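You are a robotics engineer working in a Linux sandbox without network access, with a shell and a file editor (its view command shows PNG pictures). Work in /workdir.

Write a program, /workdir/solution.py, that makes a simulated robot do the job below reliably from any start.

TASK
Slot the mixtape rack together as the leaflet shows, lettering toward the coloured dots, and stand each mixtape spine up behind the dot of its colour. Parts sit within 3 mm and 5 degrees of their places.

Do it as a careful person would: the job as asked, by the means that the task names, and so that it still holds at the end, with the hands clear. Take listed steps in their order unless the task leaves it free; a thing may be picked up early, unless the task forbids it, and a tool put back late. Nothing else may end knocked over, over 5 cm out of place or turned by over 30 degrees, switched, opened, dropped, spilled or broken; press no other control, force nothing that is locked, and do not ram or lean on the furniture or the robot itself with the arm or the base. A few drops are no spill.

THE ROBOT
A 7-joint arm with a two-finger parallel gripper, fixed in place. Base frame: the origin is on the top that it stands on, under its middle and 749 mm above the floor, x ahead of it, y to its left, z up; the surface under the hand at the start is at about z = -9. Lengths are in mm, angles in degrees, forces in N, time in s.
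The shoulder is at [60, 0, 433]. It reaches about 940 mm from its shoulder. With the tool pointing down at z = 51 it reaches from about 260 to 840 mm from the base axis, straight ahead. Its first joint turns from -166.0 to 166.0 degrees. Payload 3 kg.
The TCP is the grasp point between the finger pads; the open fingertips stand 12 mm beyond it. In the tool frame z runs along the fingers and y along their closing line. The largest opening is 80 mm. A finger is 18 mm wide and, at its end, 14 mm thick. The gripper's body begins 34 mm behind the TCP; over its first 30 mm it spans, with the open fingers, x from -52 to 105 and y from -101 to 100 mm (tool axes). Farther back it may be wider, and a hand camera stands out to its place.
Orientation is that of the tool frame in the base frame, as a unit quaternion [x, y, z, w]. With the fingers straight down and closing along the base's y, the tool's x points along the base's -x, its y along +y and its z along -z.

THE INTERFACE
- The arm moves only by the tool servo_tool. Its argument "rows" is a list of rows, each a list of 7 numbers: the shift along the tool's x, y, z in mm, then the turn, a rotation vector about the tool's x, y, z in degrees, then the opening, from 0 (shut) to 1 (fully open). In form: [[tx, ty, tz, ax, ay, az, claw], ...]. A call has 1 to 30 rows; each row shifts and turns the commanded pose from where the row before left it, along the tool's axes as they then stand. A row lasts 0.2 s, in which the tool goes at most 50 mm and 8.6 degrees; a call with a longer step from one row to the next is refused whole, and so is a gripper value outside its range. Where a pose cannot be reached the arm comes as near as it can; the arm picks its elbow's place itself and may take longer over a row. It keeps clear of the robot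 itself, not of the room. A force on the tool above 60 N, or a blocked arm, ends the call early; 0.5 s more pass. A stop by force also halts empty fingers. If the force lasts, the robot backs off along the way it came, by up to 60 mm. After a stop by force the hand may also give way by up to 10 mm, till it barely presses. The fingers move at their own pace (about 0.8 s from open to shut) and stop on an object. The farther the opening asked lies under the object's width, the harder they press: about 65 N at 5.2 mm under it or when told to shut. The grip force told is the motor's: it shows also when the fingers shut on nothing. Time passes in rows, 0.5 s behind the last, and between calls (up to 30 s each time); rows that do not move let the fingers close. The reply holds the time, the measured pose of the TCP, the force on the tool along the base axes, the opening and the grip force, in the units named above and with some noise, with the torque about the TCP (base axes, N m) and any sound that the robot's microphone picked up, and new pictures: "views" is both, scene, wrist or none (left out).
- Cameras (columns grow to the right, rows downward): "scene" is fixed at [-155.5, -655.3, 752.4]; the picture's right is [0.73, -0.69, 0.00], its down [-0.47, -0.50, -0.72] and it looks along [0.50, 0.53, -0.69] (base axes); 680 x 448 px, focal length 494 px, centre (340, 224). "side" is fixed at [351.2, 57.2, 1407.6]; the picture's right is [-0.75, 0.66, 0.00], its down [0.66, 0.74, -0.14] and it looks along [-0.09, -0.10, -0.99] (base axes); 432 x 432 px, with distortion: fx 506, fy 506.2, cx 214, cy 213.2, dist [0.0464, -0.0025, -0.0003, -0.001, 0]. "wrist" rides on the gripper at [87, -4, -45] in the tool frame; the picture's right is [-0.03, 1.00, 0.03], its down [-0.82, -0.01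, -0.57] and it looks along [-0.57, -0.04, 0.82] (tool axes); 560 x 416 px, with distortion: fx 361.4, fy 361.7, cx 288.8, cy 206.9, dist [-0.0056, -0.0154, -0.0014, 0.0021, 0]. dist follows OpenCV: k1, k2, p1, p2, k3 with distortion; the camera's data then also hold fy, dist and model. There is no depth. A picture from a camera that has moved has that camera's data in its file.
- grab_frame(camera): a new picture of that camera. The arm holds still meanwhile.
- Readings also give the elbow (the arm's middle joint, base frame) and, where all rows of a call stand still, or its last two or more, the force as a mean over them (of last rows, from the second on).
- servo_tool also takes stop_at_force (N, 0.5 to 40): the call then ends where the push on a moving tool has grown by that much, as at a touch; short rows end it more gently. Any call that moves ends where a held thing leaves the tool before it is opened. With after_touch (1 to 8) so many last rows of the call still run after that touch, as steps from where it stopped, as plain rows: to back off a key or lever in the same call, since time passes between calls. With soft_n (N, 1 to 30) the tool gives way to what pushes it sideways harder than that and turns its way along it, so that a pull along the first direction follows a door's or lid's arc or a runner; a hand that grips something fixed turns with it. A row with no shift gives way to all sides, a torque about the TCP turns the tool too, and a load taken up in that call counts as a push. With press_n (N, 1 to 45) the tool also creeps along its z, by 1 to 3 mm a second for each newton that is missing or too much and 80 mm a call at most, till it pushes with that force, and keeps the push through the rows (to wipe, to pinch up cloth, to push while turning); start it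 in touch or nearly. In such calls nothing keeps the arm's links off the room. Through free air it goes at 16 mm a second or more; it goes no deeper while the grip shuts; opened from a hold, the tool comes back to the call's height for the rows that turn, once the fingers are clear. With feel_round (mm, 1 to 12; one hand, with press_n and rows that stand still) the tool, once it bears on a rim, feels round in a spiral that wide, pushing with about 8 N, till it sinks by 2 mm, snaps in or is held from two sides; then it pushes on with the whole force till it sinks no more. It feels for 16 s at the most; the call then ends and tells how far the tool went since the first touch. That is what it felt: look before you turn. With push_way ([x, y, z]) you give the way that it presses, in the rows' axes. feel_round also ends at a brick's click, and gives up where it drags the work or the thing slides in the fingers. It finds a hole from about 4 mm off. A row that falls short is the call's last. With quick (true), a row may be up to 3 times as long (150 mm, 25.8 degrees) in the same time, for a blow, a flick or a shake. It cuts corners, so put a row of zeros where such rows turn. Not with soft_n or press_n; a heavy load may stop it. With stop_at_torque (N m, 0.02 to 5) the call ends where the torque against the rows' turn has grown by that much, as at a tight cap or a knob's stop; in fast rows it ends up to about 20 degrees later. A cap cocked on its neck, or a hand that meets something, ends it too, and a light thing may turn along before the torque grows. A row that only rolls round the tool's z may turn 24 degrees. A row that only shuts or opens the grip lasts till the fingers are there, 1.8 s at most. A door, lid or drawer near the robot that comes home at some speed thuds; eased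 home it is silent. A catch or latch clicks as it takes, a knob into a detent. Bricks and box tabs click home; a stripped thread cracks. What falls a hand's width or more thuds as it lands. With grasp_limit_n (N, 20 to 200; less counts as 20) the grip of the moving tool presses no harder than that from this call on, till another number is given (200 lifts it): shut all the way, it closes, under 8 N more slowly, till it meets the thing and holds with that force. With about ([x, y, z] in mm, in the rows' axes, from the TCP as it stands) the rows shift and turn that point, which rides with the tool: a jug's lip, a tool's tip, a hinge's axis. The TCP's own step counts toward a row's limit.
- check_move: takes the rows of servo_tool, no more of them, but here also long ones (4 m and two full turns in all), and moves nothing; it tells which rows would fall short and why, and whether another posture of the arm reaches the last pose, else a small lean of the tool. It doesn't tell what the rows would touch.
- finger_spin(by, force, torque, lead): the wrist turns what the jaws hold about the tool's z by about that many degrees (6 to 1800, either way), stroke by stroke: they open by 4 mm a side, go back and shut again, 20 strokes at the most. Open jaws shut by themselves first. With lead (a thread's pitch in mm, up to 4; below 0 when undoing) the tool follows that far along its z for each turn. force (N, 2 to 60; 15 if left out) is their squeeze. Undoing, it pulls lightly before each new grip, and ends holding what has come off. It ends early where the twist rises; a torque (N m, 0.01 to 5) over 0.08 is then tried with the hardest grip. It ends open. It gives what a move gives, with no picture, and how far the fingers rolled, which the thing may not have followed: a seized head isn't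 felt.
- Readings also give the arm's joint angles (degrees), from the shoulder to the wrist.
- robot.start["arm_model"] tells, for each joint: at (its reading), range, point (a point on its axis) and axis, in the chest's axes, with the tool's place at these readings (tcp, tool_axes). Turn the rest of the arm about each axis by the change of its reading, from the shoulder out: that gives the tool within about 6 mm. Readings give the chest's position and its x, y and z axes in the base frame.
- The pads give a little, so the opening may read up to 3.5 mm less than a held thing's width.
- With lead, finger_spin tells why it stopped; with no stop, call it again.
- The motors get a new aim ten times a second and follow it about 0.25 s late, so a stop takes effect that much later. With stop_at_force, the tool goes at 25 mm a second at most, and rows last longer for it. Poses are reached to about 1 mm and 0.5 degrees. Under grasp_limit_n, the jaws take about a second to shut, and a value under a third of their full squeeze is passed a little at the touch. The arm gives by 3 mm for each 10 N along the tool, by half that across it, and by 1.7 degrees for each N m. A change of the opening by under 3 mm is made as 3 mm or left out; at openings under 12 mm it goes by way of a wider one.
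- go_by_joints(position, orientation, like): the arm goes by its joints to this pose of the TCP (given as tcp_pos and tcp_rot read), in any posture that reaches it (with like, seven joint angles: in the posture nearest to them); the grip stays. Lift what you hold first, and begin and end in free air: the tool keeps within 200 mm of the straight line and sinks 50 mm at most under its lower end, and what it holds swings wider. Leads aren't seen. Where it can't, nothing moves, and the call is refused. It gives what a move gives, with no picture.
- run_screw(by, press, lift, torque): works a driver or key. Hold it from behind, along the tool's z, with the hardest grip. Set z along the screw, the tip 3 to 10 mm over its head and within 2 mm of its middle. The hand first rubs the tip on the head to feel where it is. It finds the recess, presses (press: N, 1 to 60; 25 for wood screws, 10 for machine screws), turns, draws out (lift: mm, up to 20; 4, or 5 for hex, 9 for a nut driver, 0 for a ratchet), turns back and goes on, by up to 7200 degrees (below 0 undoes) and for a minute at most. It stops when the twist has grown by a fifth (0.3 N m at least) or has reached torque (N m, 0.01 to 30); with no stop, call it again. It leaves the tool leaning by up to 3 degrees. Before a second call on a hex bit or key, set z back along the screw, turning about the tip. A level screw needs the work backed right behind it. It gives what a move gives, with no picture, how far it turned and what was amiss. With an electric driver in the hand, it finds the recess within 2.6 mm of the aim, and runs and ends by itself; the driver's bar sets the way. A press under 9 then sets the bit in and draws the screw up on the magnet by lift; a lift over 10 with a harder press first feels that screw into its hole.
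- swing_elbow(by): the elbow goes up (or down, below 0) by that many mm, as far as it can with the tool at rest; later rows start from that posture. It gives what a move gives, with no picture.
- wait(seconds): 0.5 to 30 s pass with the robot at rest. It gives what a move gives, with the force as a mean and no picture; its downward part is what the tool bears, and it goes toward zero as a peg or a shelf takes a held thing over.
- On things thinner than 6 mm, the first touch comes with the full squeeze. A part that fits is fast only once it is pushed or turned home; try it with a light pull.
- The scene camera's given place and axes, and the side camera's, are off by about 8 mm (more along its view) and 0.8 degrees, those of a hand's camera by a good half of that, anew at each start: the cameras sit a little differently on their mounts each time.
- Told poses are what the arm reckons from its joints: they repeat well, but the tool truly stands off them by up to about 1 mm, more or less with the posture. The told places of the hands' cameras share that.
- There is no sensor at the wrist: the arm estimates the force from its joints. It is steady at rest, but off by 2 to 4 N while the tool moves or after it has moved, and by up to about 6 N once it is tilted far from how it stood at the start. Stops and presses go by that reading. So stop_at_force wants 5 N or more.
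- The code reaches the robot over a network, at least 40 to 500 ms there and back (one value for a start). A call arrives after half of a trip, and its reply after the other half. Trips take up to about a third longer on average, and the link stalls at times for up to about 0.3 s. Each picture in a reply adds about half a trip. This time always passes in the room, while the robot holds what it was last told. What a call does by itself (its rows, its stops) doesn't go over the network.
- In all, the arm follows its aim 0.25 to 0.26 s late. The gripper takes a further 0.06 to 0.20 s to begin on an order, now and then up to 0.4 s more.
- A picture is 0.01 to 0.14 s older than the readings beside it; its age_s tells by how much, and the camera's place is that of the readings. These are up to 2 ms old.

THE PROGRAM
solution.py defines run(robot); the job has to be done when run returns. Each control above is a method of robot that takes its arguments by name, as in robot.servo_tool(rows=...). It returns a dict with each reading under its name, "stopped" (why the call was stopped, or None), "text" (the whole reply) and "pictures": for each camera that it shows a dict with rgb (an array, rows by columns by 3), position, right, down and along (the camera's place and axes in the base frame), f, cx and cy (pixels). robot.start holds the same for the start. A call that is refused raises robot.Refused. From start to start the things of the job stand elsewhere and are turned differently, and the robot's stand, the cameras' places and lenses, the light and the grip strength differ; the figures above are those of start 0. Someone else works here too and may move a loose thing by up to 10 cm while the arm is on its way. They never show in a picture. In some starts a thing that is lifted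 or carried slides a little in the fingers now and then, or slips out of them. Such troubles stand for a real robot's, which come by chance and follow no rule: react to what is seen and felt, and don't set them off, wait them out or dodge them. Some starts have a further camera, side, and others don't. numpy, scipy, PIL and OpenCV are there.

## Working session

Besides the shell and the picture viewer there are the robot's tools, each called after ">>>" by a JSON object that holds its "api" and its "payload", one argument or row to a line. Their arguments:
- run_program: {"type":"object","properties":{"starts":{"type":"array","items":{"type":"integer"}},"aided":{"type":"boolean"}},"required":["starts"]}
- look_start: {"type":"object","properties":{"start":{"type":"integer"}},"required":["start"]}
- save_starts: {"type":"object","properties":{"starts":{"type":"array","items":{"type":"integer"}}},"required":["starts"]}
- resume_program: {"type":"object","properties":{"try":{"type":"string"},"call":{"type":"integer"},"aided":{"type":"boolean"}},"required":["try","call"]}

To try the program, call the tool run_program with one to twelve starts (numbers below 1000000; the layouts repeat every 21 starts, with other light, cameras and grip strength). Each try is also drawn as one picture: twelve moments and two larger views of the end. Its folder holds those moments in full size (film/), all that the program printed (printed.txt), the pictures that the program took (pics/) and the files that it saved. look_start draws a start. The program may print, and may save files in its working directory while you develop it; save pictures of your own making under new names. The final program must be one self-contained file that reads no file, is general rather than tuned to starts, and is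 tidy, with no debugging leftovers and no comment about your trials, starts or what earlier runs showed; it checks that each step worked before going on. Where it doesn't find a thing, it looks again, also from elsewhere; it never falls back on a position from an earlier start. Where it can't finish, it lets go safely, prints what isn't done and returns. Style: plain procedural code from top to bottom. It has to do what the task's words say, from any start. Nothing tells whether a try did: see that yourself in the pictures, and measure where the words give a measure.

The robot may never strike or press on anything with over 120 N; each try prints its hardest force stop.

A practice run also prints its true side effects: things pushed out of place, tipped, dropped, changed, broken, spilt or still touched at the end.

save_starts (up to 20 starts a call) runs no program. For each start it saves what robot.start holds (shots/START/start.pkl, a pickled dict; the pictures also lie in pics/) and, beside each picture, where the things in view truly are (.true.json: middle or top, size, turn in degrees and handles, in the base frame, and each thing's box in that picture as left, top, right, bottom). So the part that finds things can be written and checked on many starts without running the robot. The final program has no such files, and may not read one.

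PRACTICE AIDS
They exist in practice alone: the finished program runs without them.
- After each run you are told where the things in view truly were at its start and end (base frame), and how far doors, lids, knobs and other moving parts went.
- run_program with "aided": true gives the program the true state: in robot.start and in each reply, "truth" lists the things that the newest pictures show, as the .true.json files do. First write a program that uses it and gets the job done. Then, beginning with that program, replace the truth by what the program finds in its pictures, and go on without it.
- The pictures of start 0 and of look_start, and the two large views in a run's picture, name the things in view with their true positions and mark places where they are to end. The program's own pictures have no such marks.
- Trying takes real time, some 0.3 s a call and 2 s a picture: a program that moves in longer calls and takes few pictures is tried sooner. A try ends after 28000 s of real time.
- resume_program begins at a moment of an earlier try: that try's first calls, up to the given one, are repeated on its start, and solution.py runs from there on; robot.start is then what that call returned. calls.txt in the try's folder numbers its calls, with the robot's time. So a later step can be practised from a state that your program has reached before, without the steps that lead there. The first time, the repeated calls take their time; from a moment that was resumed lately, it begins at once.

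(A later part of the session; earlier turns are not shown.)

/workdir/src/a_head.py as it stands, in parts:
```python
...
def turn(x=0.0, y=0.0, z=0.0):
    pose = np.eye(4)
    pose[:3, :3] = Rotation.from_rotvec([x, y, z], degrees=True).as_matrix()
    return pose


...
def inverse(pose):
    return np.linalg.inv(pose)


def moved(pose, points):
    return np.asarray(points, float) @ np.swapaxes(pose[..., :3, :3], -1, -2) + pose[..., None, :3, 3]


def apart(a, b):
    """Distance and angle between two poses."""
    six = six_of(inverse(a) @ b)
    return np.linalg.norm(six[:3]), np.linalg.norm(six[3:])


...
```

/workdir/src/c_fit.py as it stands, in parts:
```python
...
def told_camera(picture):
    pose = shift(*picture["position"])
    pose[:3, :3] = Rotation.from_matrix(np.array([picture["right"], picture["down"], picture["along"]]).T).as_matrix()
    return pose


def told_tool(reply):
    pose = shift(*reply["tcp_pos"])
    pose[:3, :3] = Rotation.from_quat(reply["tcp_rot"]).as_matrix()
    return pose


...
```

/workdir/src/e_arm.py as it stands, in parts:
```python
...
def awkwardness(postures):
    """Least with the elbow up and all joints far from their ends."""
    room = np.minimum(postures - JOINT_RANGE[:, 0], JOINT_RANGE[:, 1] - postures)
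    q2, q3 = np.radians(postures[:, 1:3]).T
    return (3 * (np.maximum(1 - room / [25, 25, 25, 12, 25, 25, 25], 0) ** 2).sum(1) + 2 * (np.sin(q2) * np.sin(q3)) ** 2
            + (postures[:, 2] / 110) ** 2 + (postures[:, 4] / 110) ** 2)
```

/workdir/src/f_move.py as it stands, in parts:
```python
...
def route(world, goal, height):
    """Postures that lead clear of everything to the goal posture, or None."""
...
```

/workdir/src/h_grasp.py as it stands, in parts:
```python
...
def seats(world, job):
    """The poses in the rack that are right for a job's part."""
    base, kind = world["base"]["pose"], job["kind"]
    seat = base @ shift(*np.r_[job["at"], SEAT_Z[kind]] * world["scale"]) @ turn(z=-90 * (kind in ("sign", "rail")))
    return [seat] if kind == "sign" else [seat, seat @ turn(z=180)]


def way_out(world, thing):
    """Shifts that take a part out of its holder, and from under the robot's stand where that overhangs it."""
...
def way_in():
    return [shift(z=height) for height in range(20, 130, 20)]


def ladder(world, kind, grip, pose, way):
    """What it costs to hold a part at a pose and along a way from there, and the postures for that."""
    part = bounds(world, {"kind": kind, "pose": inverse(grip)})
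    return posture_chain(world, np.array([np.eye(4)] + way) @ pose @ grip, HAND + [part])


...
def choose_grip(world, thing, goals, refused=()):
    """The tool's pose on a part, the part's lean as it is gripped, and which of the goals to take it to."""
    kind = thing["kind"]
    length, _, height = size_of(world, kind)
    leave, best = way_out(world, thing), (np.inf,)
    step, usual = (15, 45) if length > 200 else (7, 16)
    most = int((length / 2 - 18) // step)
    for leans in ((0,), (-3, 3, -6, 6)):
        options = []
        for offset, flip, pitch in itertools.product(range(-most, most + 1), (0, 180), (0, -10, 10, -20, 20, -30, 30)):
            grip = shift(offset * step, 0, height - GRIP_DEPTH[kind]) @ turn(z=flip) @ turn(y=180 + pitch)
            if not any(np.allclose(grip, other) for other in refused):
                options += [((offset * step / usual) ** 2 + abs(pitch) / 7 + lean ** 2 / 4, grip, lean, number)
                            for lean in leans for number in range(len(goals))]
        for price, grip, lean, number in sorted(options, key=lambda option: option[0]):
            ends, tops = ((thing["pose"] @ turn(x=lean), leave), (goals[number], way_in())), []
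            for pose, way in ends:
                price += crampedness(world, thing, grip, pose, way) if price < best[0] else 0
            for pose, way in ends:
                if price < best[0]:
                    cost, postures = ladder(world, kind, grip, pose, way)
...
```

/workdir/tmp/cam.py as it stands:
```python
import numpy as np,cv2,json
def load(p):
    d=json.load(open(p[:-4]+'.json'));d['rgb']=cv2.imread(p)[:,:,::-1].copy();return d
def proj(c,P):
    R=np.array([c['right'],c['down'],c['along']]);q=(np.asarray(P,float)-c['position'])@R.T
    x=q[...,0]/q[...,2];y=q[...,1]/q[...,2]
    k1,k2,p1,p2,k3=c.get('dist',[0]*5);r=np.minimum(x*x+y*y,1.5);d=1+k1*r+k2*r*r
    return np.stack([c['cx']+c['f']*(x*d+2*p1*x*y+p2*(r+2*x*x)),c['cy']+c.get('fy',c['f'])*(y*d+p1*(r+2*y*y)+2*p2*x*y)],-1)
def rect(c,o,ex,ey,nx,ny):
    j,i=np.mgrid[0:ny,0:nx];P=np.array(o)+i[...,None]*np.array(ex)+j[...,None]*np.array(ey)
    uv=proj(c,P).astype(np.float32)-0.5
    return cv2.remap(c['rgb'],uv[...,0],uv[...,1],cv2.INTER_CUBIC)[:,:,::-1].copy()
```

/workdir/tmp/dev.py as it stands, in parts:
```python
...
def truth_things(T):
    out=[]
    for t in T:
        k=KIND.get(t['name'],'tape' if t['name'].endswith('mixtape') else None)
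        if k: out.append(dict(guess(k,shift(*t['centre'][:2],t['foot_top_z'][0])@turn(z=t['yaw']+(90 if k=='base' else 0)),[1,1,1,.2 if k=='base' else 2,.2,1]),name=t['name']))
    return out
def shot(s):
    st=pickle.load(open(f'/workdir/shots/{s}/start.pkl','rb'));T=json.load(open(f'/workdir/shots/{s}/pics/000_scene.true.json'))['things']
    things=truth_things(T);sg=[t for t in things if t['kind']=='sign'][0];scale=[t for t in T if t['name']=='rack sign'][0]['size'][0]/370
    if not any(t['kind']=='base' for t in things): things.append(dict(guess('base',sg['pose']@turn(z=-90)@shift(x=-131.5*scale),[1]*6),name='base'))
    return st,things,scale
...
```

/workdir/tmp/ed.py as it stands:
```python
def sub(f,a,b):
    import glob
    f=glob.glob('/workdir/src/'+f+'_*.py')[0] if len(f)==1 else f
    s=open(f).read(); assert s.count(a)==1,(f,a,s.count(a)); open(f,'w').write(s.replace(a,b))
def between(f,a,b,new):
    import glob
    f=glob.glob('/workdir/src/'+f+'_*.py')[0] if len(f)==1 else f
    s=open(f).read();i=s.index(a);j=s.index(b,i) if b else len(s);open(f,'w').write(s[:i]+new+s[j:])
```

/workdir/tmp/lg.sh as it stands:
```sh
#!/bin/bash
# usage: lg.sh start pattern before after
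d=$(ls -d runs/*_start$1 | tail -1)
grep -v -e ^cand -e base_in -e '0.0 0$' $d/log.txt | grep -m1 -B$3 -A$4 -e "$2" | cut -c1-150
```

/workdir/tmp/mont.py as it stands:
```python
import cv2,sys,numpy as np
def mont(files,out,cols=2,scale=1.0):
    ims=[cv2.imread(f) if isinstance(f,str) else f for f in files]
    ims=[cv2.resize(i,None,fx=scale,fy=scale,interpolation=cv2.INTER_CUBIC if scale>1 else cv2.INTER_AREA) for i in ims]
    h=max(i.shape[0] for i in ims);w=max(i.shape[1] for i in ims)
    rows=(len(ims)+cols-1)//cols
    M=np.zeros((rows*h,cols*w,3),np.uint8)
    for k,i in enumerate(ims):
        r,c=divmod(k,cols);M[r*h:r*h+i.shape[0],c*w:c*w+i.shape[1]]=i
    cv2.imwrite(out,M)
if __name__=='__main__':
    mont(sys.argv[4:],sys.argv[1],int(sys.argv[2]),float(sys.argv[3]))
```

```bash
cd /workdir && sed -n 1,400p runs/022_start31*/log.txt | cut -c1-170 | sed -n 60,175p
```

```text
  refit base  [0.3 -0.3 0.1 0.0 -0.1 0.0] 0.85 95
  end [-0.1 -0.0 1.0 -0.3 -0.0 -0.1] None [-1.2, -0.3, 2.3]
  pressed 20 [0.1 -0.1 1.1 -0.3 -0.1 -0.0] STOP [-1.9, 1.3, 2.2]
 snap 15 t 111.3
  refit base  [0.1 -0.0 -0.1 -0.1 -0.0 0.0] 0.88 203
  refit divider  [0.4 0.3 -0.4 0.4 -0.3 0.1] 0.98 57
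  misfit [0.4 0.2 -0.8 0.4 0.4 -0.0]
take divider [0.0 0.0 52.9 -180.0 0.0 0.0] 0 0 8 0.7
 snap 16 t 115.6
  refit divider  [0.5 -0.2 0.2 -0.5 0.1 0.0] 1.0 52
  width 7.9 7.9 [-0.1, -0.6, 2.7]
  lifted [-1.7, -0.8, 0.7] 7.9 None
 snap 17 t 132.7
  refit divider held [-0.1 0.2 0.1 -0.0 -0.6 0.1] 0.98 35
  true [-0.8 0.3 0.6] 1 1.117
  refit base  [-0.0 0.2 -0.3 0.1 0.0 -0.1] 0.95 256
 snap 18 t 137.2
  refit divider held [0.1 -0.0 0.3 -0.0 0.2 0.0] 1.0 35
  true [-0.7 -0.1 -0.5] 0 0.117
  refit base  [0.0 -0.4 0.2 0.0 -0.0 -0.1] 0.84 143
  end [-0.0 -0.2 -13.1 -0.0 -0.2 -0.2] STOP [-1.1, 0.3, 1.0]
  pressed 20 [-0.2 -0.5 0.4 -0.1 -0.1 -0.1] STOP [-1.9, -0.1, 1.9]
 snap 19 t 153.3
  refit base  [-1.0 0.1 0.1 0.1 -0.0 -0.1] 0.85 293
  refit divider  [-0.3 -0.3 -0.1 -0.3 0.2 -0.2] 1.0 55
  misfit [-0.3 -0.0 0.2 -0.3 -0.5 -0.4]
take divider [7.0 0.0 52.9 0.0 180.0 0.0] 0 1 8 1.8
 snap 20 t 160.7
  refit divider  [-0.3 -1.3 0.6 -1.3 -0.1 -0.0] 0.99 49
  width 7.9 7.9 [-0.2, 1.3, 1.6]
  !! 171.1 {'stopped in row 5': 'the held thing left the tool; the commanded pose is now the measured one'} [285.2, -572.6, 96.0]
  lifted [-2.2, -0.2, -0.7] 0.0 stopped in row 5: the held thing left the tool; the commanded pose is now the measured one
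TROUBLE divider 3 the fingers don't hold it [285.2 -572.6 96.0 5.0 179.8 -2.2]
 snap 21 t 183.1
 snap 22 t 185.8
 snap 23 t 190.8
  refit base  [0.1 -0.0 -0.2 -0.1 0.2 0.2] 0.93 255
  refit tape  [0.0 0.0 0.0 0.0 -0.0 0.0] 0.0 0
  refit tape  [0.0 0.0 0.0 -0.0 -0.0 0.0] 0.0 0
  refit divider  [0.0 0.7 -0.2 0.6 0.0 0.1] 0.94 119
  refit sign  [-0.5 -0.0 -0.1 0.0 0.1 -0.1] 0.92 105
  refit tape  [0.0 0.0 0.0 -0.0 -0.0 0.0] 0.0 0
  refit rail  [-0.3 -1.0 0.0 -0.4 0.2 0.3] 0.91 88
  refit divider  [-0.1 0.4 0.1 0.7 -0.0 -0.0] 0.97 253
  refit tape  [0.0 0.0 0.0 0.0 0.0 -0.0] 0.0 0
  refit tape  [0.0 0.0 0.0 -0.0 -0.0 0.0] 0.0 0
  refit divider  [0.0 0.0 0.0 0.0 0.0 -0.0] 0.0 0
  refit tape  [0.0 0.0 0.0 -0.0 0.0 -0.0] 0.0 0
  refit tape  [0.0 0.0 0.0 -0.0 -0.0 -0.0] 0.0 0
  refit tape  [0.0 0.0 0.0 0.0 0.0 -0.0] 0.0 0
  refit tape  [0.0 0.0 0.0 -0.0 0.0 0.0] 0.0 0
cand divider 0.45 0.95 268 [280.3 -571.4 5.6 -0.1 -0.7 176.3]
take divider [-7.0 0.0 52.9 -180.0 0.0 0.0] 0 0 8 1.8
 snap 24 t 197.6
  refit divider  [0.3 0.9 0.3 0.5 0.2 0.0] 0.99 49
  width 7.9 7.9 [-0.4, -1.5, 3.3]
  lifted [-2.3, -0.8, 0.2] 7.9 None
 snap 25 t 214.5
  refit divider held [0.3 0.2 0.3 -0.0 0.2 0.1] 1.0 33
  true [-0.9 -0.8 -0.9] 0 0.117
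  refit base  [0.4 0.2 0.2 -0.0 -0.1 0.1] 0.94 216
 snap 26 t 219.0
  refit divider held [0.0 -0.0 0.1 -0.0 0.0 0.0] 1.0 33
  true [-0.4 0.1 -1.1] 0 1.117
  refit base  [0.3 0.2 0.2 -0.0 -0.1 -0.0] 0.83 134
  end [-0.1 -0.1 -0.1 -0.1 -0.3 -0.0] None [-2.0, 0.7, 7.1]
  pressed 20 [0.1 0.0 0.1 -0.1 -0.2 -0.0] STOP [-2.8, -0.9, 3.4]
 snap 27 t 234.5
  refit base  [0.0 0.0 -0.1 -0.0 0.0 -0.0] 0.84 273
  refit divider  [-0.3 0.1 -0.3 0.1 0.2 -0.0] 0.94 52
  misfit [-0.3 0.2 -0.0 -0.3 0.1 -0.7]
take divider [0.0 0.0 52.9 -180.0 0.0 0.0] 0 1 8 4.1
 snap 28 t 244.1
  refit divider  [0.5 0.6 0.2 0.3 0.1 0.1] 0.96 54
  width 7.9 7.9 [-2.3, -0.2, 2.0]
  lifted [-1.3, -0.4, 1.7] 7.9 None
  refused [-63.6 -6.3 10.4 164.7 3.1 21.3 -52.8] [15.8 18.4 -41.0 137.4 -156.3 -30.8 -41.0] it found no way there; nothing moved
  refused [-27.2 6.1 -12.0 151.0 -76.3 -4.5 -47.2] [15.8 18.4 -41.0 137.4 -156.3 -30.8 -41.0] it found no way there; nothing moved
 snap 29 t 269.6
  refit divider held [0.1 0.2 -0.0 -0.0 -0.4 0.1] 0.98 35
  true [0.8 -0.6 -0.5] 0 1.117
  refit base  [-0.5 -0.7 -0.4 -0.1 0.1 0.0] 0.94 172
 snap 30 t 274.0
  refit divider held [-0.1 -0.0 -0.3 0.0 -0.1 -0.0] 0.95 35
  true [-0.2 0.1 -0.2] 0 1.117
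  refit base  [-0.1 -0.0 0.3 -0.0 0.1 -0.0] 0.78 94
  end [-0.8 -0.1 1.3 -0.1 0.3 0.1] None [2.4, -1.2, 3.6]
  pressed 20 [-0.9 0.0 1.4 -0.1 0.0 0.1] STOP [-0.6, 0.0, -0.7]
 snap 31 t 289.4
  refit base  [0.2 0.0 -0.1 0.1 -0.0 0.0] 0.88 210
  refit divider  [-0.4 0.2 -0.6 0.2 0.1 -0.1] 0.99 57
  misfit [-0.4 0.3 -0.4 -0.4 0.0 -0.7]
 snap 32 t 293.1
 snap 33 t 297.2
  refit sign  [0.4 0.2 0.0 0.1 -0.1 0.1] 0.92 214
lettering None 0.017
take sign [-15.0 0.0 90.2 179.3 -0.0 15.7] 0 0 8 6.5
 snap 34 t 307.1
  refit sign  [0.0 0.0 0.0 -0.0 0.0 -0.0] 1.0 8
  width 5.8 5.9 [-1.0, -0.5, 2.3]
  lifted [-0.4, -0.3, -1.9] 5.8 None
  refused [-11.2 -6.7 -36.1 152.0 156.1 -28.6 66.6] [-83.1 -16.3 28.7 165.4 22.2 39.4 19.0] it found no way there; nothing moved
  refused [-11.2 -6.7 -36.1 152.0 156.1 -28.6 66.6] [-47.1 -11.5 -3.7 158.7 89.1 5.4 42.8] it found no way there; nothing moved
  refused [-28.7 -9.1 -20.1 155.5 121.8 -11.9 55.9] [-47.1 -11.5 -3.7 158.7 89.1 5.4 42.8] it found no way there; nothing moved
 snap 35 t 330.9
  refit sign held [-0.0 0.3 0.1 -0.0 -0.0 0.1] 0.79 4
  true [-0.1 -1.0 -0.7] 0 0.831
  refit base  [-0.0 -0.2 -0.2 0.0 0.1 -0.0] 0.96 378
 snap 36 t 335.3
  refit sign held [-0.0 -0.0 0.0 0.0 -0.0 0.0] 0.77 4
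  true [0.5 -0.1 -0.9] 0 -0.169
  refit base  [0.3 -0.1 -0.3 -0.1 -0.1 0.1] 0.92 272
  end [0.6 -0.5 -0.5 0.0 -0.0 0.1] None [-0.6, -1.7, 0.3]
  pressed 20 [0.1 -0.4 -0.5 0.1 -0.1 0.1] STOP [-0.7, -0.6, 0.2]
 snap 37 t 357.5
  refit base  [-1.3 0.0 0.2 -0.0 0.2 -0.1] 0.91 594
```

```bash
cd /workdir && tmp/lg.sh 25 "639.5" 6 70 | grep -v "refit tape  \|refit divider \|refit sign \|refit rail "; echo; tmp/lg.sh 29 "no clear way" 10 60 | grep -v "refit tape  \|refit divider \|refit sign \|refit rail "
```

```text
  misfit [-0.4 -0.2 0.7 -0.4 0.1 0.1]
take tape [7.0 0.0 64.5 177.3 -0.0 31.3] 0 0 8 4.1
 snap 60 t 628.4
  width 16.8 16.8 [0.0, -1.6, 2.5]
  !! 639.5 {'stopped in row 9': 'the held thing left the tool; the commanded pose is now the measured one'} [395.1, 151.7, 114.3]
  lifted [-0.7, -0.4, -0.9] 0.0 stopped in row 9: the held thing left the tool; the commanded pose is now the measured one
TROUBLE the mixtape for dot 6 the fingers don't hold it [395.1 151.7 114.3 -9.3 -159.8 -2.3]
 snap 61 t 649.5
 snap 62 t 655.6
 snap 63 t 659.8
  refit base  [-0.3 0.2 0.5 0.2 -0.0 0.1] 0.95 228
take tape [0.0 0.0 64.5 177.3 -0.0 31.3] 0 0 8 4.0
 snap 64 t 668.6
  width 16.8 16.8 [-1.1, -0.8, 2.8]
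  !! 679.1 {'stopped in row 8': 'the held thing left the tool; the commanded pose is now the measured one'} [400.8, 152.0, 116.3]
  lifted [-1.5, -1.9, -1.7] 0.0 stopped in row 8: the held thing left the tool; the commanded pose is now the measured one
TROUBLE the mixtape for dot 6 the fingers don't hold it [400.8 152.0 116.3 -9.7 -159.5 -1.6]
 snap 65 t 689.2
 snap 66 t 695.4
 snap 67 t 699.7
  refit base  [0.2 0.2 0.1 0.2 -0.1 0.0] 0.95 231
take tape [7.0 0.0 64.5 -179.3 0.0 15.7] 0 1 8 3.7
 snap 68 t 709.6
  width 16.8 16.8 [-1.6, -1.1, 1.6]
  !! 718.8 {'stopped in row 1': 'the held thing left the tool; the commanded pose is now the measured one'} [406.4, 150.6, 83.7]
  lifted [-0.1, 0.2, -0.4] 0.0 stopped in row 1: the held thing left the tool; the commanded pose is now the measured one
TROUBLE the mixtape for dot 6 the fingers don't hold it [406.4 150.6 83.7 -178.5 9.7 16.5]
END real 723 cpu 63

  pressed 20 [0.8 0.2 -0.5 0.2 -0.0 -0.1] STOP [-0.7, 0.3, 0.8]
 snap 39 t 395.9
  refit base  [0.0 0.4 -0.5 -0.0 -0.1 0.1] 0.94 538
  misfit [-0.1 -0.6 -0.8 -0.1 -0.2 0.4]
take tape [-14.0 0.0 62.5 0.0 180.0 0.0] 0 1 8 5.7
 snap 40 t 403.4
  width 16.2 16.3 [-0.1, -0.9, 0.1]
  lifted [0.3, -0.1, -2.6] 16.2 None
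TROUBLE the mixtape for dot 1 there is no clear way for the arm [225.4 -631.0 207.9 -20.0 -178.7 0.4]
 snap 41 t 450.1
 snap 42 t 453.3
 snap 43 t 458.3
  refit base  [-0.4 -0.4 0.4 -0.0 0.0 0.0] 0.9 130
take tape [-14.0 0.0 62.5 0.0 180.0 0.0] 0 1 8 5.7
 snap 44 t 467.1
  width 16.3 16.3 [0.2, 2.3, 2.6]
  lifted [-0.5, 0.3, -2.7] 16.3 None
TROUBLE the mixtape for dot 1 there is no clear way for the arm [224.0 -631.7 208.4 -20.1 -178.6 0.4]
 snap 45 t 513.0
 snap 46 t 516.2
 snap 47 t 521.2
  refit base  [0.3 0.2 -0.1 0.1 -0.0 -0.1] 0.92 105
take tape [0.0 0.0 62.5 0.0 180.0 0.0] 0 0 8 5.6
 snap 48 t 529.8
  width 16.2 16.3 [0.2, 0.0, 0.5]
  lifted [-0.5, 1.1, -2.5] 16.2 None
  refused [-119.0 -12.0 55.7 161.3 22.2 27.0 -71.0] [-78.5 9.4 57.4 152.7 159.8 -23.5 -170.0] it found no way there; nothing moved
  refused [-94.9 -1.1 52.9 156.9 91.4 1.2 -120.7] [-78.5 9.4 57.4 152.7 159.8 -23.5 -170.0] it found no way there; nothing moved
 snap 49 t 553.6
  refit tape held [0.1 0.1 -0.1 0.0 -0.2 0.0] 1.0 18
  true [-0.6 -0.4 0.4] 0 0.493
  refit base  [-0.4 0.0 -0.6 0.0 0.2 0.1] 0.91 272
 snap 50 t 558.0
  refit tape held [-0.4 0.0 0.3 0.0 -0.4 0.1] 1.0 18
  true [0.2 -0.3 0.3] 0 0.493
  end [1.8 0.3 -1.3 0.1 0.0 0.1] None [0.1, -0.1, 2.5]
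 snap 51 t 572.9
  refit base  [0.1 0.1 -0.3 0.1 0.0 0.0] 0.82 277
  misfit [-2.9 0.2 1.4 -2.9 0.1 0.3]
TROUBLE the mixtape for dot 1 it doesn't sit right [280.3 -115.1 160.6 -20.1 -178.2 -0.2]
END real 596 cpu 62
```

```bash
cd /workdir && ls -lt tmp | head -40; ls shots | tr '\n' ' '; cat tmp/lv.py; cat tmp/ov.py
```

```text
total 5516
-rw-r--r-- 1 agent agent     301 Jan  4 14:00 t6.py
-rw-r--r-- 1 agent agent     569 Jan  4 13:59 fin.py
-rw-r--r-- 1 agent agent     544 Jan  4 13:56 st.py
-rw-r--r-- 1 agent agent  433159 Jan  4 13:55 m.png
-rw-r--r-- 1 agent agent    1285 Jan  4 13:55 lv.py
-rwxr-xr-x 1 agent agent     184 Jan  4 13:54 lg.sh
-rw-r--r-- 1 agent agent    2538 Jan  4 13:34 devtail.py
-rw-r--r-- 1 agent agent     400 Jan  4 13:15 ed.py
-rw-r--r-- 1 agent agent     776 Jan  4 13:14 t5.py
-rw-r--r-- 1 agent agent    2855 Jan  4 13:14 dev.py
-rw-r--r-- 1 agent agent    1042 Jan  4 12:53 t4.py
-rw-r--r-- 1 agent agent     367 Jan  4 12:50 lf.py
-rw-r--r-- 1 agent agent     685 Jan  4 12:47 t3.py
-rw-r--r-- 1 agent agent     300 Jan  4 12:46 ov.py
-rw-r--r-- 1 agent agent     898 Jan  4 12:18 t2.py
-rw-r--r-- 1 agent agent    1632 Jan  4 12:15 t1.py
-rw-r--r-- 1 agent agent     788 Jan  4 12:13 z_collect.py
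-rw-r--r-- 1 agent agent     438 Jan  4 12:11 f1
-rw-r--r-- 1 agent agent     615 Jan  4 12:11 f2
-rw-r--r-- 1 agent agent    1629 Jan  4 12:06 feas.py
-rw-r--r-- 1 agent agent 1380404 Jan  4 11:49 a.png
-rw-r--r-- 1 agent agent    3652 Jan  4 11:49 shapefit.py
-rw-r--r-- 1 agent agent    2130 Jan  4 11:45 ba.py
-rw-r--r-- 1 agent agent     727 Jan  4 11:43 cam.py
-rw-r--r-- 1 agent agent 1291589 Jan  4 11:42 c.png
-rw-r--r-- 1 agent agent 2432890 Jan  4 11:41 b.png
-rw-r--r-- 1 agent agent    1812 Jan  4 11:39 lib0.py
-rw-r--r-- 1 agent agent    1411 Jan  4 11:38 summ.py
-rw-r--r-- 1 agent agent     615 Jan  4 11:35 mont.py
0 1 10 11 12 13 14 15 17 18 19 2 20 21 26 3 4 6 7 8 9 exec(open('tmp/dev.py').read())
NAMES='red orange yellow green teal blue purple pink white'.split()
for d in sorted(glob.glob('runs/'+sys.argv[1]+'_*')):
    if not os.path.exists(d+'/survey.pkl'): continue
    D=pickle.load(open(d+'/survey.pkl','rb'));w=D['world'];T=D['truth']
    L=[l.strip() for l in open(d+'/log.txt') if l.startswith('level')][0]
    z=np.mean([t['foot_top_z'][0] for t in T if 'mixtape' in t['name'] and 'leaf' not in t['name']])
    sg=[t for t in T if t['name']=='rack sign'][0];s=sg['size'][0]/370
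    z=np.mean([t['centre'][2]-size_of({'scale':s},k)[2]/2 for t in T for k in [KIND.get(t['name'],'tape' if t['name']=='red mixtape' else None)] if k])
    tapes=[t for t in w['things'] if t['kind']=='tape']
    names=[min(T,key=lambda x:np.linalg.norm(np.array(x.get('centre',[0,0,0]))[:2]-t['pose'][:2,3]))['name'].split()[0] for t in tapes]
    C=((w['dots'][:,None]-tints([typical(t['colours']) for t in tapes]))**2).sum(2)
    r,c=linear_sum_assignment(C);ok=[names[k] for k in c]==[NAMES[k] for k in r];m=[]
    for i,j in zip(r,c):
        C2=C.copy();C2[i,j]=99;m.append((C2[linear_sum_assignment(C2)].sum()-C[r,c].sum(),NAMES[i]))
    print(d[5:],L,'-> %.1f true %.1f scale %.3f/%.3f'%(w['level'],z,w['scale'],s),len(w['things']),ok,'%.2f %s'%min(m))
exec(open('tmp/dev.py').read())
ims=[]
for a in sys.argv[3:]:
    d,ks=a.split(':');S=snaps(sorted(glob.glob('runs/*'+d))[-1])
    for k in ks.split(','):
        k=int(k);w,v=snapview(S,k-1 if k>0 else k);ims.append(draw(w,v,w['things']))
mont(ims,'tmp/m.png',int(sys.argv[1]),float(sys.argv[2])/2)
```

```bash
cd /workdir && for f in t2 t3 t4 t5; do echo "--- $f"; cat tmp/$f.py; done
```

```text
--- t2
exec(open('tmp/dev.py').read())
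NAMES='red orange yellow green teal blue purple pink white'.split()
for d in sys.argv[1:]:
    world,views,D=replay(d);T=truth_things(D['truth'])
    tapes=[min((t for t in world['things'] if t['kind']=='tape'),key=lambda t:apart(t['pose'],[u for u in T if u['name'].startswith(n)][0]['pose'])[0]) for n in NAMES]
    A=np.array([tape_colour(world,views,t) for t in tapes]);B=np.array([ring_colour(world,views,world['base']['pose'],b,1.2) for b in BAYS])
    a,b=tints(list(A)),tints(list(B))
    C=((a[:,None]-b)**2).sum(2);print(linear_sum_assignment(C)[1],min((round(C[i,j]+C[j,i]-C[i,i]-C[j,j],3),i,j) for i in range(9) for j in range(i)))
    sg=[t for t in world['things'] if t['kind']=='sign'][0]
    print('letter',lettering(world,views,sg,-1),lettering(world,views,sg,1),'dots',[dottiness(world,views[:1],world['base']['pose']@turn(z=z)) for z in (0,180)])
--- t3
exec(open('tmp/dev.py').read())
S=snaps('runs/016_start1');w=S[-1][0]
part=min([t for t in w['things'] if t['kind']=='divider' and not t.get('seated')],key=lambda t:apart(t['pose'],w['base']['pose'])[0])
job=dict(kind='divider',at=(0,56.1));grip,lean,n=choose_grip(w,part,seats(w,job))
A=ladder(w,'divider',grip,part['pose'],way_out(w,part))[1];w['posture']=A[-1];part.update(held=True,pose=inverse(grip));w['opening']=0
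B=ladder(w,'divider',grip,seats(w,job)[n],way_in())[1];print(A[[0,-1]],B[[0,-1]],route(w,B[-1],135),S[-1][0]['posture'])
P=np.linspace(A[-1],B[-1],6);print(arm_at(P)[0][:,:3,3],arm_gap(P,obstacles(w),carried_boxes(w)),box_gap(arm_at(P)[0],carried_boxes(w),STAND))
--- t4
exec(open('tmp/dev.py').read())
for d in sys.argv[1:]:
    world,views,D=replay(d);T=truth_things(D['truth']);b=world['base']
    rep=lambda:print(six_of(inverse(world['told_mount'])@world['mount']),round(world['scale'],4),round(b['pose'][2,3],1),'true',T[0]['pose'][2,3],round(b['match'],2),'slack',np.abs([six_of(v['slack']) for v in views]).max(0))
    rep()
    for k in range(2):
        for t in world['things']: t['prior']=t['pose']=shift(z=b['pose'][2,3]-t['pose'][2,3])@t['pose'];t['spread'][2]=30
        fit(world,views,world['things'],reaches=(3,2),calibrate=True)
    rep()
    for k in range(3):
        for t in world['things']: t['prior']=t['pose']
        H=fit(world,views,world['things'],reaches=(3,2),calibrate=True);rep()
    for i,v in enumerate(views):
        h=[x[2] for x in H if x[0]==i];print(i,six_of(v['slack']),np.round(np.mean(np.concatenate([x['confirmed'] for x in h])),2),v['tool'][:3,2],v['tool'][:3,3].round())
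    MOUNT_SPREAD*=5
    fit(world,views,world['things'],reaches=(3,2,2),calibrate=True);rep()
--- t5
exec(open('tmp/dev.py').read())
import copy
for d in ('019_start4','019_start7','019_start9'):
    S=snaps('runs/'+d)
    for k in range(len(S)):
        w,v=snapview(S,k)
        held=[t for t in w['things'] if t['held']]
        if not held: continue
        b=w['base'];p0=b['pose'].copy()
        t=guess('base',p0,RACK_SPREAD);fit(w,[dict(v)],[t],w['things'][1:],(7,4,3,2,2))
        t0=time.time()
        u=dict(guess('base',p0,RACK_SPREAD),form=rack_shape(w));fit(w,[dict(v)],[u],[x for x in w['things'][1:] if not x.get('job')],(7,4,3,2,2))
        print(d,k+1,held[0]['kind'],six_of(inverse(p0)@t['pose'])[[0,1,2,5]].round(1),'%.2f %d'%(t['match'],t['shown']),six_of(inverse(p0)@u['pose'])[[0,1,2,5]].round(1),'%.2f %d %.1fs'%(u['match'],u['shown'],time.time()-t0))
```

```bash
cd /workdir && cat > tmp/plan.py <<'EOF'
exec(open('tmp/dev.py').read())
NAMES='red orange yellow green teal blue purple pink white'.split()
def full_shot(s):
    st,things,scale=shot(s)
    for f in glob.glob(f'shots/{s}/pics/*.true.json'):
        for t in truth_things(json.load(open(f))['things']):
            if all(apart(t['pose'],u['pose'])[0]>8 for u in things) and t['kind']!='base': things.append(t)
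    base=[t for t in things if t['kind']=='base'][0];sg=[t for t in things if t['kind']=='sign'][0]
    if moved(inverse(base['pose']),[sg['pose'][:3,3]])[0][0]<0: base['pose']=base['pose']@turn(z=180)
    things.sort(key=lambda t:t['kind']!='base')
    mount = inverse(told_tool(st)) @ told_camera(st["pictures"]["wrist"])
    w=dict(told_mount=mount,mount=mount,scale=scale,things=things,base=base,kit=base['pose'],level=base['pose'][2,3],floor=base['pose'][2,3],headroom=135,opening=44,posture=np.array(st['joint angles']))
    return w
if __name__=='__main__':
  for s in map(int,sys.argv[1:]):
    w=full_shot(s);t0=time.time();out=[]
    places = [("divider",(0, y)) for y in SLOTS]+[("sign",(NOTCH_X, 0)), ("rail",(-NOTCH_X, 0))]+[("tape",(0, y)) for y in BAYS]
    rng=np.random.default_rng(int(os.environ.get('SEED',0))+s)
    for kind,at in places:
        job=dict(kind=kind,at=at)
        free=[t for t in w['things'] if t['kind']==kind and not t.get('job')]
        if not free: continue
        part=min(free,key=lambda p:apart(p['pose'],seats(w,job)[0])[0]) if kind!='tape' else free[rng.integers(len(free))]
        try:
            grip,lean,n=choose_grip(w,part,seats(w,job))
        except Trouble:
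            print(s,kind,at,'NOGRIP');part.update(job=job,pose=seats(w,job)[0]);continue
        A=ladder(w,kind,grip,part['pose']@turn(x=lean),way_out(w,part))[1]
        w['opening']=44
        r0=route(w,A[:5][-1],135) or route(w,A[:5][-1],0)
        if r0 is None: print(s,kind,at,'NO ROUTE TO',w['posture'],A[:5][-1])
        w['posture']=A[-1];part.update(held=True,pose=inverse(grip));w['opening']=0
        B=ladder(w,kind,grip,seats(w,job)[n],way_in())[1]
        r=route(w,B[-1],135)
        if r is None:
            r=route(w,B[-1],0);print(s,kind,at,'LOW' if r else 'NO ROUTE',A[-1].round(),B[-1].round(),len(A),len(B))
        out.append('%s%.0f/%d%s%s'%(kind[0],w['price'],len(r or []),'L%d'%lean if lean else '','F' if abs(B[-1][4])>100 else ''))
        part.update(held=False,job=job,pose=seats(w,job)[n]);w['posture']=B[:5][-1]
    print(s,round(time.time()-t0),' '.join(out),flush=True)
EOF
(python3 tmp/plan.py 0 1 2 3 4 6 7 8 9 10 > tmp/p1.txt 2>&1 &) ; python3 tmp/plan.py 11 12 13 14 15 17 18 19 20 26 > tmp/p2.txt 2>&1; sleep 20; cat tmp/p1.txt tmp/p2.txt
```

```text
0 41 d3/1 d4/1 d3/1 d1/1 s2/2 r15/1F t7/1F t5/3F t5/3F t5/2F t4/2 t4/2 t7/2F t2/1 t2/1
1 23 d4/1 d4/1 d4/2 d4/2 s1/2 r1/1 t7/2F t3/1 t7/2F t1/2 t1/1 t1/2 t1/2 t1/1 t1/2
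2 36 d4/1 d4/1 d3/1 d1/1 s2/2 r8/1 t8/2F t5/3F t5/2F t5/2F t5/1 t4/2 t6/2 t2/2 t1/1
3 tape (0, 77.17) NO ROUTE [-53.  23.  -1. 123.   0.  34. -59.] [  34.   13.  -59.  150. -155.  -26.  -53.] 9 7
3 40 d6/1 d5/1 d4/1 d3/1 s2/2 r7/1F t9/1F t6/1F t6/0F t5/1 t4/2 t2/2 t2/1 t1/1 t5/2
4 36 d0/1 d1/1 d3/1 d4/2F s13/3F r1/1 t5/1 t3/1 t8/2 t3/1 t4/1 t10/2 t7/2 t5/2 t5/1
6 tape (0, 112.17) NO ROUTE [-62.  19.  -1. 131.   1.  31. -74.] [  51.   10.  -58.  152. -159.  -25.  -35.] 9 7
6 42 d6/1 d5/1 d3/1 d2/1 s3/2 r8/1F t12/2F t6/0F t6/3F t5/2 t5/1 t3/2 t2/2 t1/1 t5/2
7 26 d4/1 d4/1 d3/1 d2/1 s2/2 r6/1 t5/2 t4/2 t7/2F t7/2F t2/2 t2/1 t1/2 t1/1 t1/1
8 tape (0, 147.17000000000002) NO ROUTE [-72.  30.  -2. 112.   2.  38. -62.] [  22.   11.  -55.  150. -157.  -25.  -41.] 9 7
8 tape (0, 112.17) NO ROUTE [-72.  26.   0. 119.  -0.  35. -59.] [  14.   13.  -54.  149. -155.  -26.  -50.] 9 7
8 47 d6/1 d5/1 d4/1 d3/1 s2/2 r5/1 t6/0F t5/0F t4/2 t4/2 t2/1 t6/2 t1/2 t5/2 t1/1
9 31 d5/1 d4/1 d4/1 d3/1 s2/2 r4/1 t5/2 t7/2F t5/2 t2/2 t2/1 t1/1 t1/2 t5/2 t1/2
10 26 d0/1 d1/1 d2/1 d4/3F s6/2 r1/1 t6/1 t3/1 t2/1 t7/2 t2/1 t9/2 t4/1 t6/2 t11/2
11 17 d2/1 d3/1 d4/1 d4/1 s1/2 r0/1 t1/1 t2/1 t6/2 t5/2 t1/2 t3/2 t1/1 t14/1L6 t1/1
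12 37 d5/1 d5/1 d4/1 d3/1 s2/2 r6/1F t5/2F t5/2F t5/2F t7/2F t3/1 t2/1 t1/1 t5/2 t1/1
13 14 d1/1 d3/1 d3/1 d3/1 s2/2 r0/1 t1/1 t1/1 t10/2L3 t4/2 t6/2 t4/2 t1/1 t2/1 t1/2
14 36 d2/1 d3/1 d3/1 d1/1 s2/2 r13/1 t3/2 t7/1F t4/2 t6/3F t5/2F t4/2 t7/2F t3/1 t2/1
15 tape (0, 35) NO ROUTE [-69.  19.  -1. 132.   1.  30. -56.] [  22.   12.  -56.  151. -156.  -24.  -41.] 9 7
15 54 d5/1 d5/1F d4/2F d1/1 s3/2 r11/1F t6/3F t6/2F t8/2F t6/0F t5/2F t5/2F t5/2 t3/1 t6/1
17 40 d4/1 d5/1 d3/1 d1/1 s3/2 r11/1 t5/3F t8/2F t5/2F t5/2F t8/2F t4/1 t3/2 t2/2 t1/1
18 36 d5/1 d5/1 d3/1 d2/1 s2/2 r7/1 t5/2F t5/2F t5/2F t4/2 t7/2F t2/2 t6/2 t2/1 t1/2
19 38 d5/1 d5/1 d3/1 d2/1 s2/2 r7/1 t6/2F t5/2F t5/3F t4/1 t4/2 t7/2F t6/2 t2/1 t1/1
20 28 d1/1 d1/1 d2/1 d4/3F s6/2 r0/1 t3/1 t7/2 t3/1 t11/2 t9/2 t7/2 t4/1 t8/2 t4/1
26 33 d4/1 d4/1 d2/1 d1/1 s2/2 r9/1 t8/2F t5/2 t7/1F t5/1 t5/3F t4/2 t2/1 t1/1 t1/1
```

```bash
cd /workdir && python3 - <<'EOF'
exec(open('tmp/ed.py').read())
sub('e','(postures[:, 4] / 110) ** 2)','(postures[:, 4] / 110) ** 2 + (postures[:, 4] / 100) ** 4)')
sub('h','(0, -10, 10, -20, 20, -30, 30)):','range(-50, 51, 10)):')
sub('h','abs(pitch) / 7 + lean ** 2 / 4, grip','abs(pitch) / 7 + (pitch / 35) ** 4 + lean ** 2 / 4, grip')
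sub('tmp/plan.py',"'L%d'%lean if lean else ''","('L%d'%lean if lean else '')+'p%d'%round(np.degrees(np.arccos(-grip[2,2]))/10)")
EOF
(python3 tmp/plan.py 0 1 2 3 4 6 7 8 9 10 > tmp/p1.txt 2>&1 &) ; python3 tmp/plan.py 11 12 13 14 15 17 18 19 20 26 > tmp/p2.txt 2>&1; sleep 20; cat tmp/p1.txt tmp/p2.txt
```

```text
0 39 d3/1p1 d4/1p1 d3/1p1 d1/1p0 s2/2p0 r18/2p3 t8/2p1 t5/2p1 t5/2p1 t5/2p1 t4/2p1 t4/2p1 t7/2p1 t2/1p0 t2/1p0
1 22 d4/1p2 d4/1p2 d4/1p2 d5/1p2 s1/2p0 r1/1p0 t8/2p1 t3/1p0 t7/2p0 t1/2p0 t1/1p0 t1/2p0 t1/2p0 t1/1p0 t1/2p0
2 34 d4/1p2 d4/1p2 d3/1p0 d1/1p0 s2/2p0 r8/1p2 t9/2p1 t7/1p1 t6/2p1 t5/1p1 t5/1p1 t4/2p0 t6/2p0 t2/2p0 t1/1p0
3 39 d6/1p2 d5/1p2 d4/1p1 d3/1p1 s2/2p0 r8/1p2 t13/2p1 t8/3p0F t7/1p1 t5/1p1 t4/2p0 t2/2p0 t2/1p0 t1/1p0 t6/2p0
4 37 d0/1p0 d1/1p0 d3/1p1 d5/1p2 s18/1p2F r1/1p0 t6/1p2 t3/1p0 t8/2p3 t3/1p0 t4/1p1 t11/2p3 t7/2p3 t5/2p2 t5/1p2
6 41 d6/1p2 d5/1p2 d4/1p1 d2/1p0 s3/2p0 r9/1p0 t15/2p2 t8/3p0F t8/2p0F t5/2p1 t5/1p1 t3/2p0 t2/2p0 t1/1p0 t5/2p1
7 27 d4/1p2 d4/1p1 d3/1p1 d2/1p0 s2/2p0 r6/1p1 t5/2p1 t4/2p1 t8/2p1 t8/1p1 t2/2p0 t2/1p0 t1/2p0 t1/1p0 t1/1p0
8 37 d6/1p2 d5/1p2 d4/1p2 d3/1p1 s2/2p0 r5/1p2 t8/3p0F t6/1p1 t4/2p1 t4/2p0 t2/1p0 t6/2p0 t1/2p0 t5/2p1 t1/1p0
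9 30 d5/1p2 d5/1p2 d4/1p1 d3/1p1 s2/2p0 r4/1p1 t5/2p1 t10/2p2F t5/2p0 t2/2p0 t2/1p0 t1/1p0 t1/2p0 t5/2p1 t1/2p0
10 29 d0/1p0 d1/1p0 d2/1p0 d4/1p2 s10/1p1 r1/1p0 t7/1p3 t3/1p0 t2/1p0 t8/2p3 t2/1p0 t10/2p3 t4/1p1 t6/1p2 t11/1p4
11 18 d2/1p0 d3/1p1 d4/1p1 d4/1p1 s1/2p0 r0/1p0 t1/1p0 t2/1p0 t6/2p1 t5/2p1 t1/2p0 t3/2p1 t1/1p0 t14/1L6p2 t1/1p0
12 38 d5/1p2 d5/1p2 d4/1p1 d3/1p1 s2/2p0 r7/1p1 t8/3p0F t7/3p0F t7/2p0 t9/2p1 t3/1p0 t2/1p0 t1/1p0 t5/2p1 t1/1p0
13 14 d1/1p0 d3/1p0 d3/1p1 d3/1p1 s2/2p0 r0/1p0 t1/1p0 t1/1p0 t11/2L3p3 t4/2p1 t6/2p2 t4/2p1 t1/1p0 t2/1p1 t1/2p0
14 36 d2/1p0 d3/1p1 d3/1p1 d1/1p0 s2/2p0 r13/1p3 t3/2p0 t8/2p0 t4/2p1 t6/2p1 t5/2p1 t4/2p1 t8/2p0 t3/1p0 t2/1p0
15 55 d5/1p2 d6/1p2 d4/1p1 d1/1p0 s3/2p0 r12/1p3 t8/2p0F t8/2p0F t13/2p1F t8/3p0F t8/3p0F t7/2p1 t5/2p1 t3/1p0 t6/1p0
17 40 d5/1p2 d5/1p2 d3/1p1 d1/1p0 s3/2p0 r11/1p3 t6/1p1 t10/2p1 t8/2p0 t6/1p1 t9/2p1 t4/1p1 t3/2p0 t2/2p0 t1/1p0
18 38 d5/1p2 d5/1p1 d3/1p1 d2/1p0 s2/2p0 r7/1p1 t8/3p0F t8/2p0F t6/1p1 t4/2p1 t8/2p1 t2/2p0 t7/2p1 t2/1p0 t1/2p0
19 38 d5/1p2 d5/1p1 d3/1p1 d2/1p0 s2/2p0 r7/1p1 t8/3p0F t8/2p0F t7/2p0 t5/1p1 t4/2p0 t8/2p1 t6/2p1 t2/1p0 t1/1p0
20 30 d1/1p0 d1/1p0 d2/1p0 d5/1p2 s7/3p0 r0/1p0 t3/1p0 t9/1p3 t3/1p0 t11/2p3 t10/2p3 t7/2p3 t4/1p1 t9/2p3 t5/1p1
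26 32 d5/1p2 d4/1p1 d2/1p0 d1/1p0 s2/2p0 r9/1p2 t9/3p1 t5/2p1 t9/2p1 t5/1p1 t6/2p1 t4/2p1 t2/1p0 t1/1p0 t1/1p0
```

```bash
cd /workdir && cat tmp/st.py; python3 tmp/st.py 022 divider sign rail | cut -c1-1500; tmp/lg.sh 24 "sit right" 32 0
```

```text
exec(open('tmp/dev.py').read())
import re
def arr(l): return np.array(re.search(r'\[([^\]]*)\]',l).group(1).split(),float)
for kind in sys.argv[2:]:
  for d in sorted(glob.glob('runs/'+sys.argv[1]+'_*')):
    cur=None;out=''
    for l in open(d+'/log.txt'):
        if l.startswith('take'): cur=l.split()[1];G=pose_of(arr(l))[:3,:3]
        if cur!=kind: continue
        if l.startswith('  end'): v=G@arr(l)[:3];out+=' | %.1f %.1f %.1f'%tuple(v)
        if l.startswith('  pressed'): out+=' >%.1f'%(G@arr(l)[:3])[2]
    print(kind,d[14:],out)
divider 22  | -1.1 0.2 0.7 >-1.5 | 1.2 -0.5 10.2 >-0.3 | 0.3 -0.4 0.6 >-0.0 | 0.8 -0.5 11.4 >-0.2
divider 23  | 0.6 -0.0 15.4 >11.2 >11.2 >10.1 | 0.1 0.0 0.2 >0.2 | 0.5 0.2 -0.5 >-0.6 | -0.2 0.2 13.4 >-0.6
divider 24  | -1.7 -0.5 14.9 >12.6 >8.4 >8.0
divider 25  | -0.6 -0.1 -0.3 >-0.3 | 0.1 -0.2 -0.1 >-0.4 | -1.1 -0.3 11.0 >-1.7 | 0.1 0.0 -0.3 >-0.3
divider 26  | 0.4 -0.1 0.1 >0.1 | 0.8 -0.1 0.4 >0.4 | 0.0 -0.1 -0.0 >-0.2 | -0.8 0.0 -1.2 >-1.2
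divider 27  | 0.1 0.1 -0.4 >-0.3 | -0.2 -0.2 -1.0 >-1.1 | -0.2 0.2 -0.6 >-0.8 | 0.5 0.1 12.6 >-0.7
divider 28  | -0.2 0.1 0.3 >-1.0 | 0.2 0.2 -0.6 >-0.6 | -0.1 0.6 12.3 >-1.1 | 0.4 -0.3 -0.3 >-0.9
divider 29  | 0.3 0.3 0.2 >0.2 | 0.1 0.1 0.6 >0.1 | 0.2 0.1 -0.5 >-0.5 | -0.4 0.3 -0.5 >-0.6
divider 31  | 0.1 0.0 -1.0 >-1.1 | 0.0 0.2 13.1 >-0.4 | -0.1 0.1 0.1 >-0.1 | -0.8 0.1 -1.3 >-1.4
divider 32  | -0.5 -0.4 -0.7 >-0.7 | 0.2 0.2 -0.3 >-0.5 | -0.3 -0.1 -0.7 >-0.7 | 0.7 0.2 8.6 >-0.7
divider 33  | 0.4 -0.3 0.7 >0.6 | -0.3 0.1 0.0 >0.0 | 0.0 0.2 0.0 >-0.1 | 0.5 0.0 -0.9 >-1.0
divider 34  | 0.3 -0.2 -1.2 >-1.2 | 0.1 -0.1 -0.9 >-1.0 | -0.0 0.5 -1.3 >-1.3 | 0.1 -0.2 -1.5 >-1.5
sign 22  | 0.1 -0.1 0.4 >0.3
sign 23  | 0.6 -0.2 0.9 >0.8
sign 24 
sign 25  | 0.3 0.0 0.4 >0.2
sign 26  | -0.3 -0.2 0.5 >0.7
sign 27  | 0.2 -0.3 0.9 >0.8
sign 28  | 0.3 -0.2 0.3 >0.2
sign 29  | 0.0 0.0 -0.3 >-0.5
sign 31  | 0.5 0.5 0.6 >0.5
sign 32  | -0.7 -0.2 -1.1 >-1.2
sign 33  | -0.4 -0.2 -0.3 >-0.3
sign 34  | 0.3 -0.1 -0.4 >-0.4
rail 22  | 0.1 0.0 0.1 >-0.0
rail 23  | -0.3 -0.1 15.7 >0.4
rail 24 
rail 25  | -1.2 0.4 0.4 >0.4
rail 26  | 0.1 -0.1 0.0 >0.0
rail 27  | 0.5 -0.3 -0.5 >-0.6
rail 28  | -0.3 0.1 15.2 >-0.2
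rail 29  | -0.8 0.7 0.1 >0.2
rail 31  | 0.8 0.2 19.2 >3.4 >3.4 >3.2
rail 32  | -0.2 0.2 -0.4 >-1.5
rail 33  | 0.1 -0.4 -1.3 >-1.4
rail 34  | 0.6 -0.0 13.6 >-0.6
 snap 17 t 136.0
  refit divider held [0.6 -0.0 0.5 0.1 -0.2 0.0] 0.96 46
  true [0.0 -0.1 0.2] 0 1.192
  refit base  [-0.1 0.1 0.2 -0.0 0.1 0.0] 0.99 158
 snap 18 t 140.4
  refit divider held [0.1 0.3 1.0 0.4 -0.9 0.2] 0.94 46
  true [-0.2 -0.4 -1.1] 0 0.192
  refit base  [0.3 0.4 0.2 0.1 0.1 0.0] 0.96 84
  end [6.7 -0.5 -13.4 -0.2 0.2 -0.4] STOP [0.3, 0.3, 1.2]
  pressed 20 [4.1 -0.3 -11.9 0.0 0.2 -0.1] STOP [2.2, 2.8, 3.3]
  pressed 30 [0.4 -0.4 -8.8 0.0 0.1 -0.1] STOP [-0.4, -0.6, -3.3]
  pressed 40 [-0.1 -0.4 -8.6 0.1 0.1 -0.1] STOP [-0.3, -0.4, -3.1]
 snap 19 t 159.3
  refit base  [-0.3 -1.1 0.1 -0.0 0.2 0.2] 0.88 210
  refit divider  [-1.0 0.2 5.0 -0.2 5.7 -0.1] 0.92 56
  misfit [-0.7 0.3 20.5 -1.4 0.1 5.3]
 snap 20 t 182.0
  refit base  [-1.2 -0.6 -0.8 0.2 0.2 -0.1] 0.94 263
  refit divider  [-2.6 -0.1 3.3 0.0 -0.0 -0.1] 0.93 55
  misfit [-2.9 0.4 24.1 -3.7 -0.1 8.9]
 snap 21 t 205.0
  refit base  [-0.2 0.3 0.3 0.1 -0.1 0.1] 0.97 263
  refit divider  [0.3 -0.6 -5.2 -0.4 0.2 -0.1] 0.97 55
  misfit [-3.1 -0.1 19.1 -3.9 -0.9 3.4]
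 snap 22 t 226.7
  refit base  [0.6 0.5 0.5 0.1 -0.2 0.1] 0.97 264
  refit divider  [0.5 0.2 -0.1 0.2 -0.7 -0.0] 0.96 55
  misfit [-2.7 0.1 18.1 -3.4 -0.7 4.1]
 snap 23 t 248.2
  refit base  [0.0 -0.2 0.1 0.0 -0.2 0.0] 0.98 264
  refit divider  [-0.0 -0.1 0.5 -0.1 -0.2 -0.0] 1.0 55
  misfit [-2.7 -0.0 18.2 -3.3 -0.8 4.8]
TROUBLE divider 1 it doesn't sit right [294.4 2.8 237.5 8.7 -161.8 -1.1]
```

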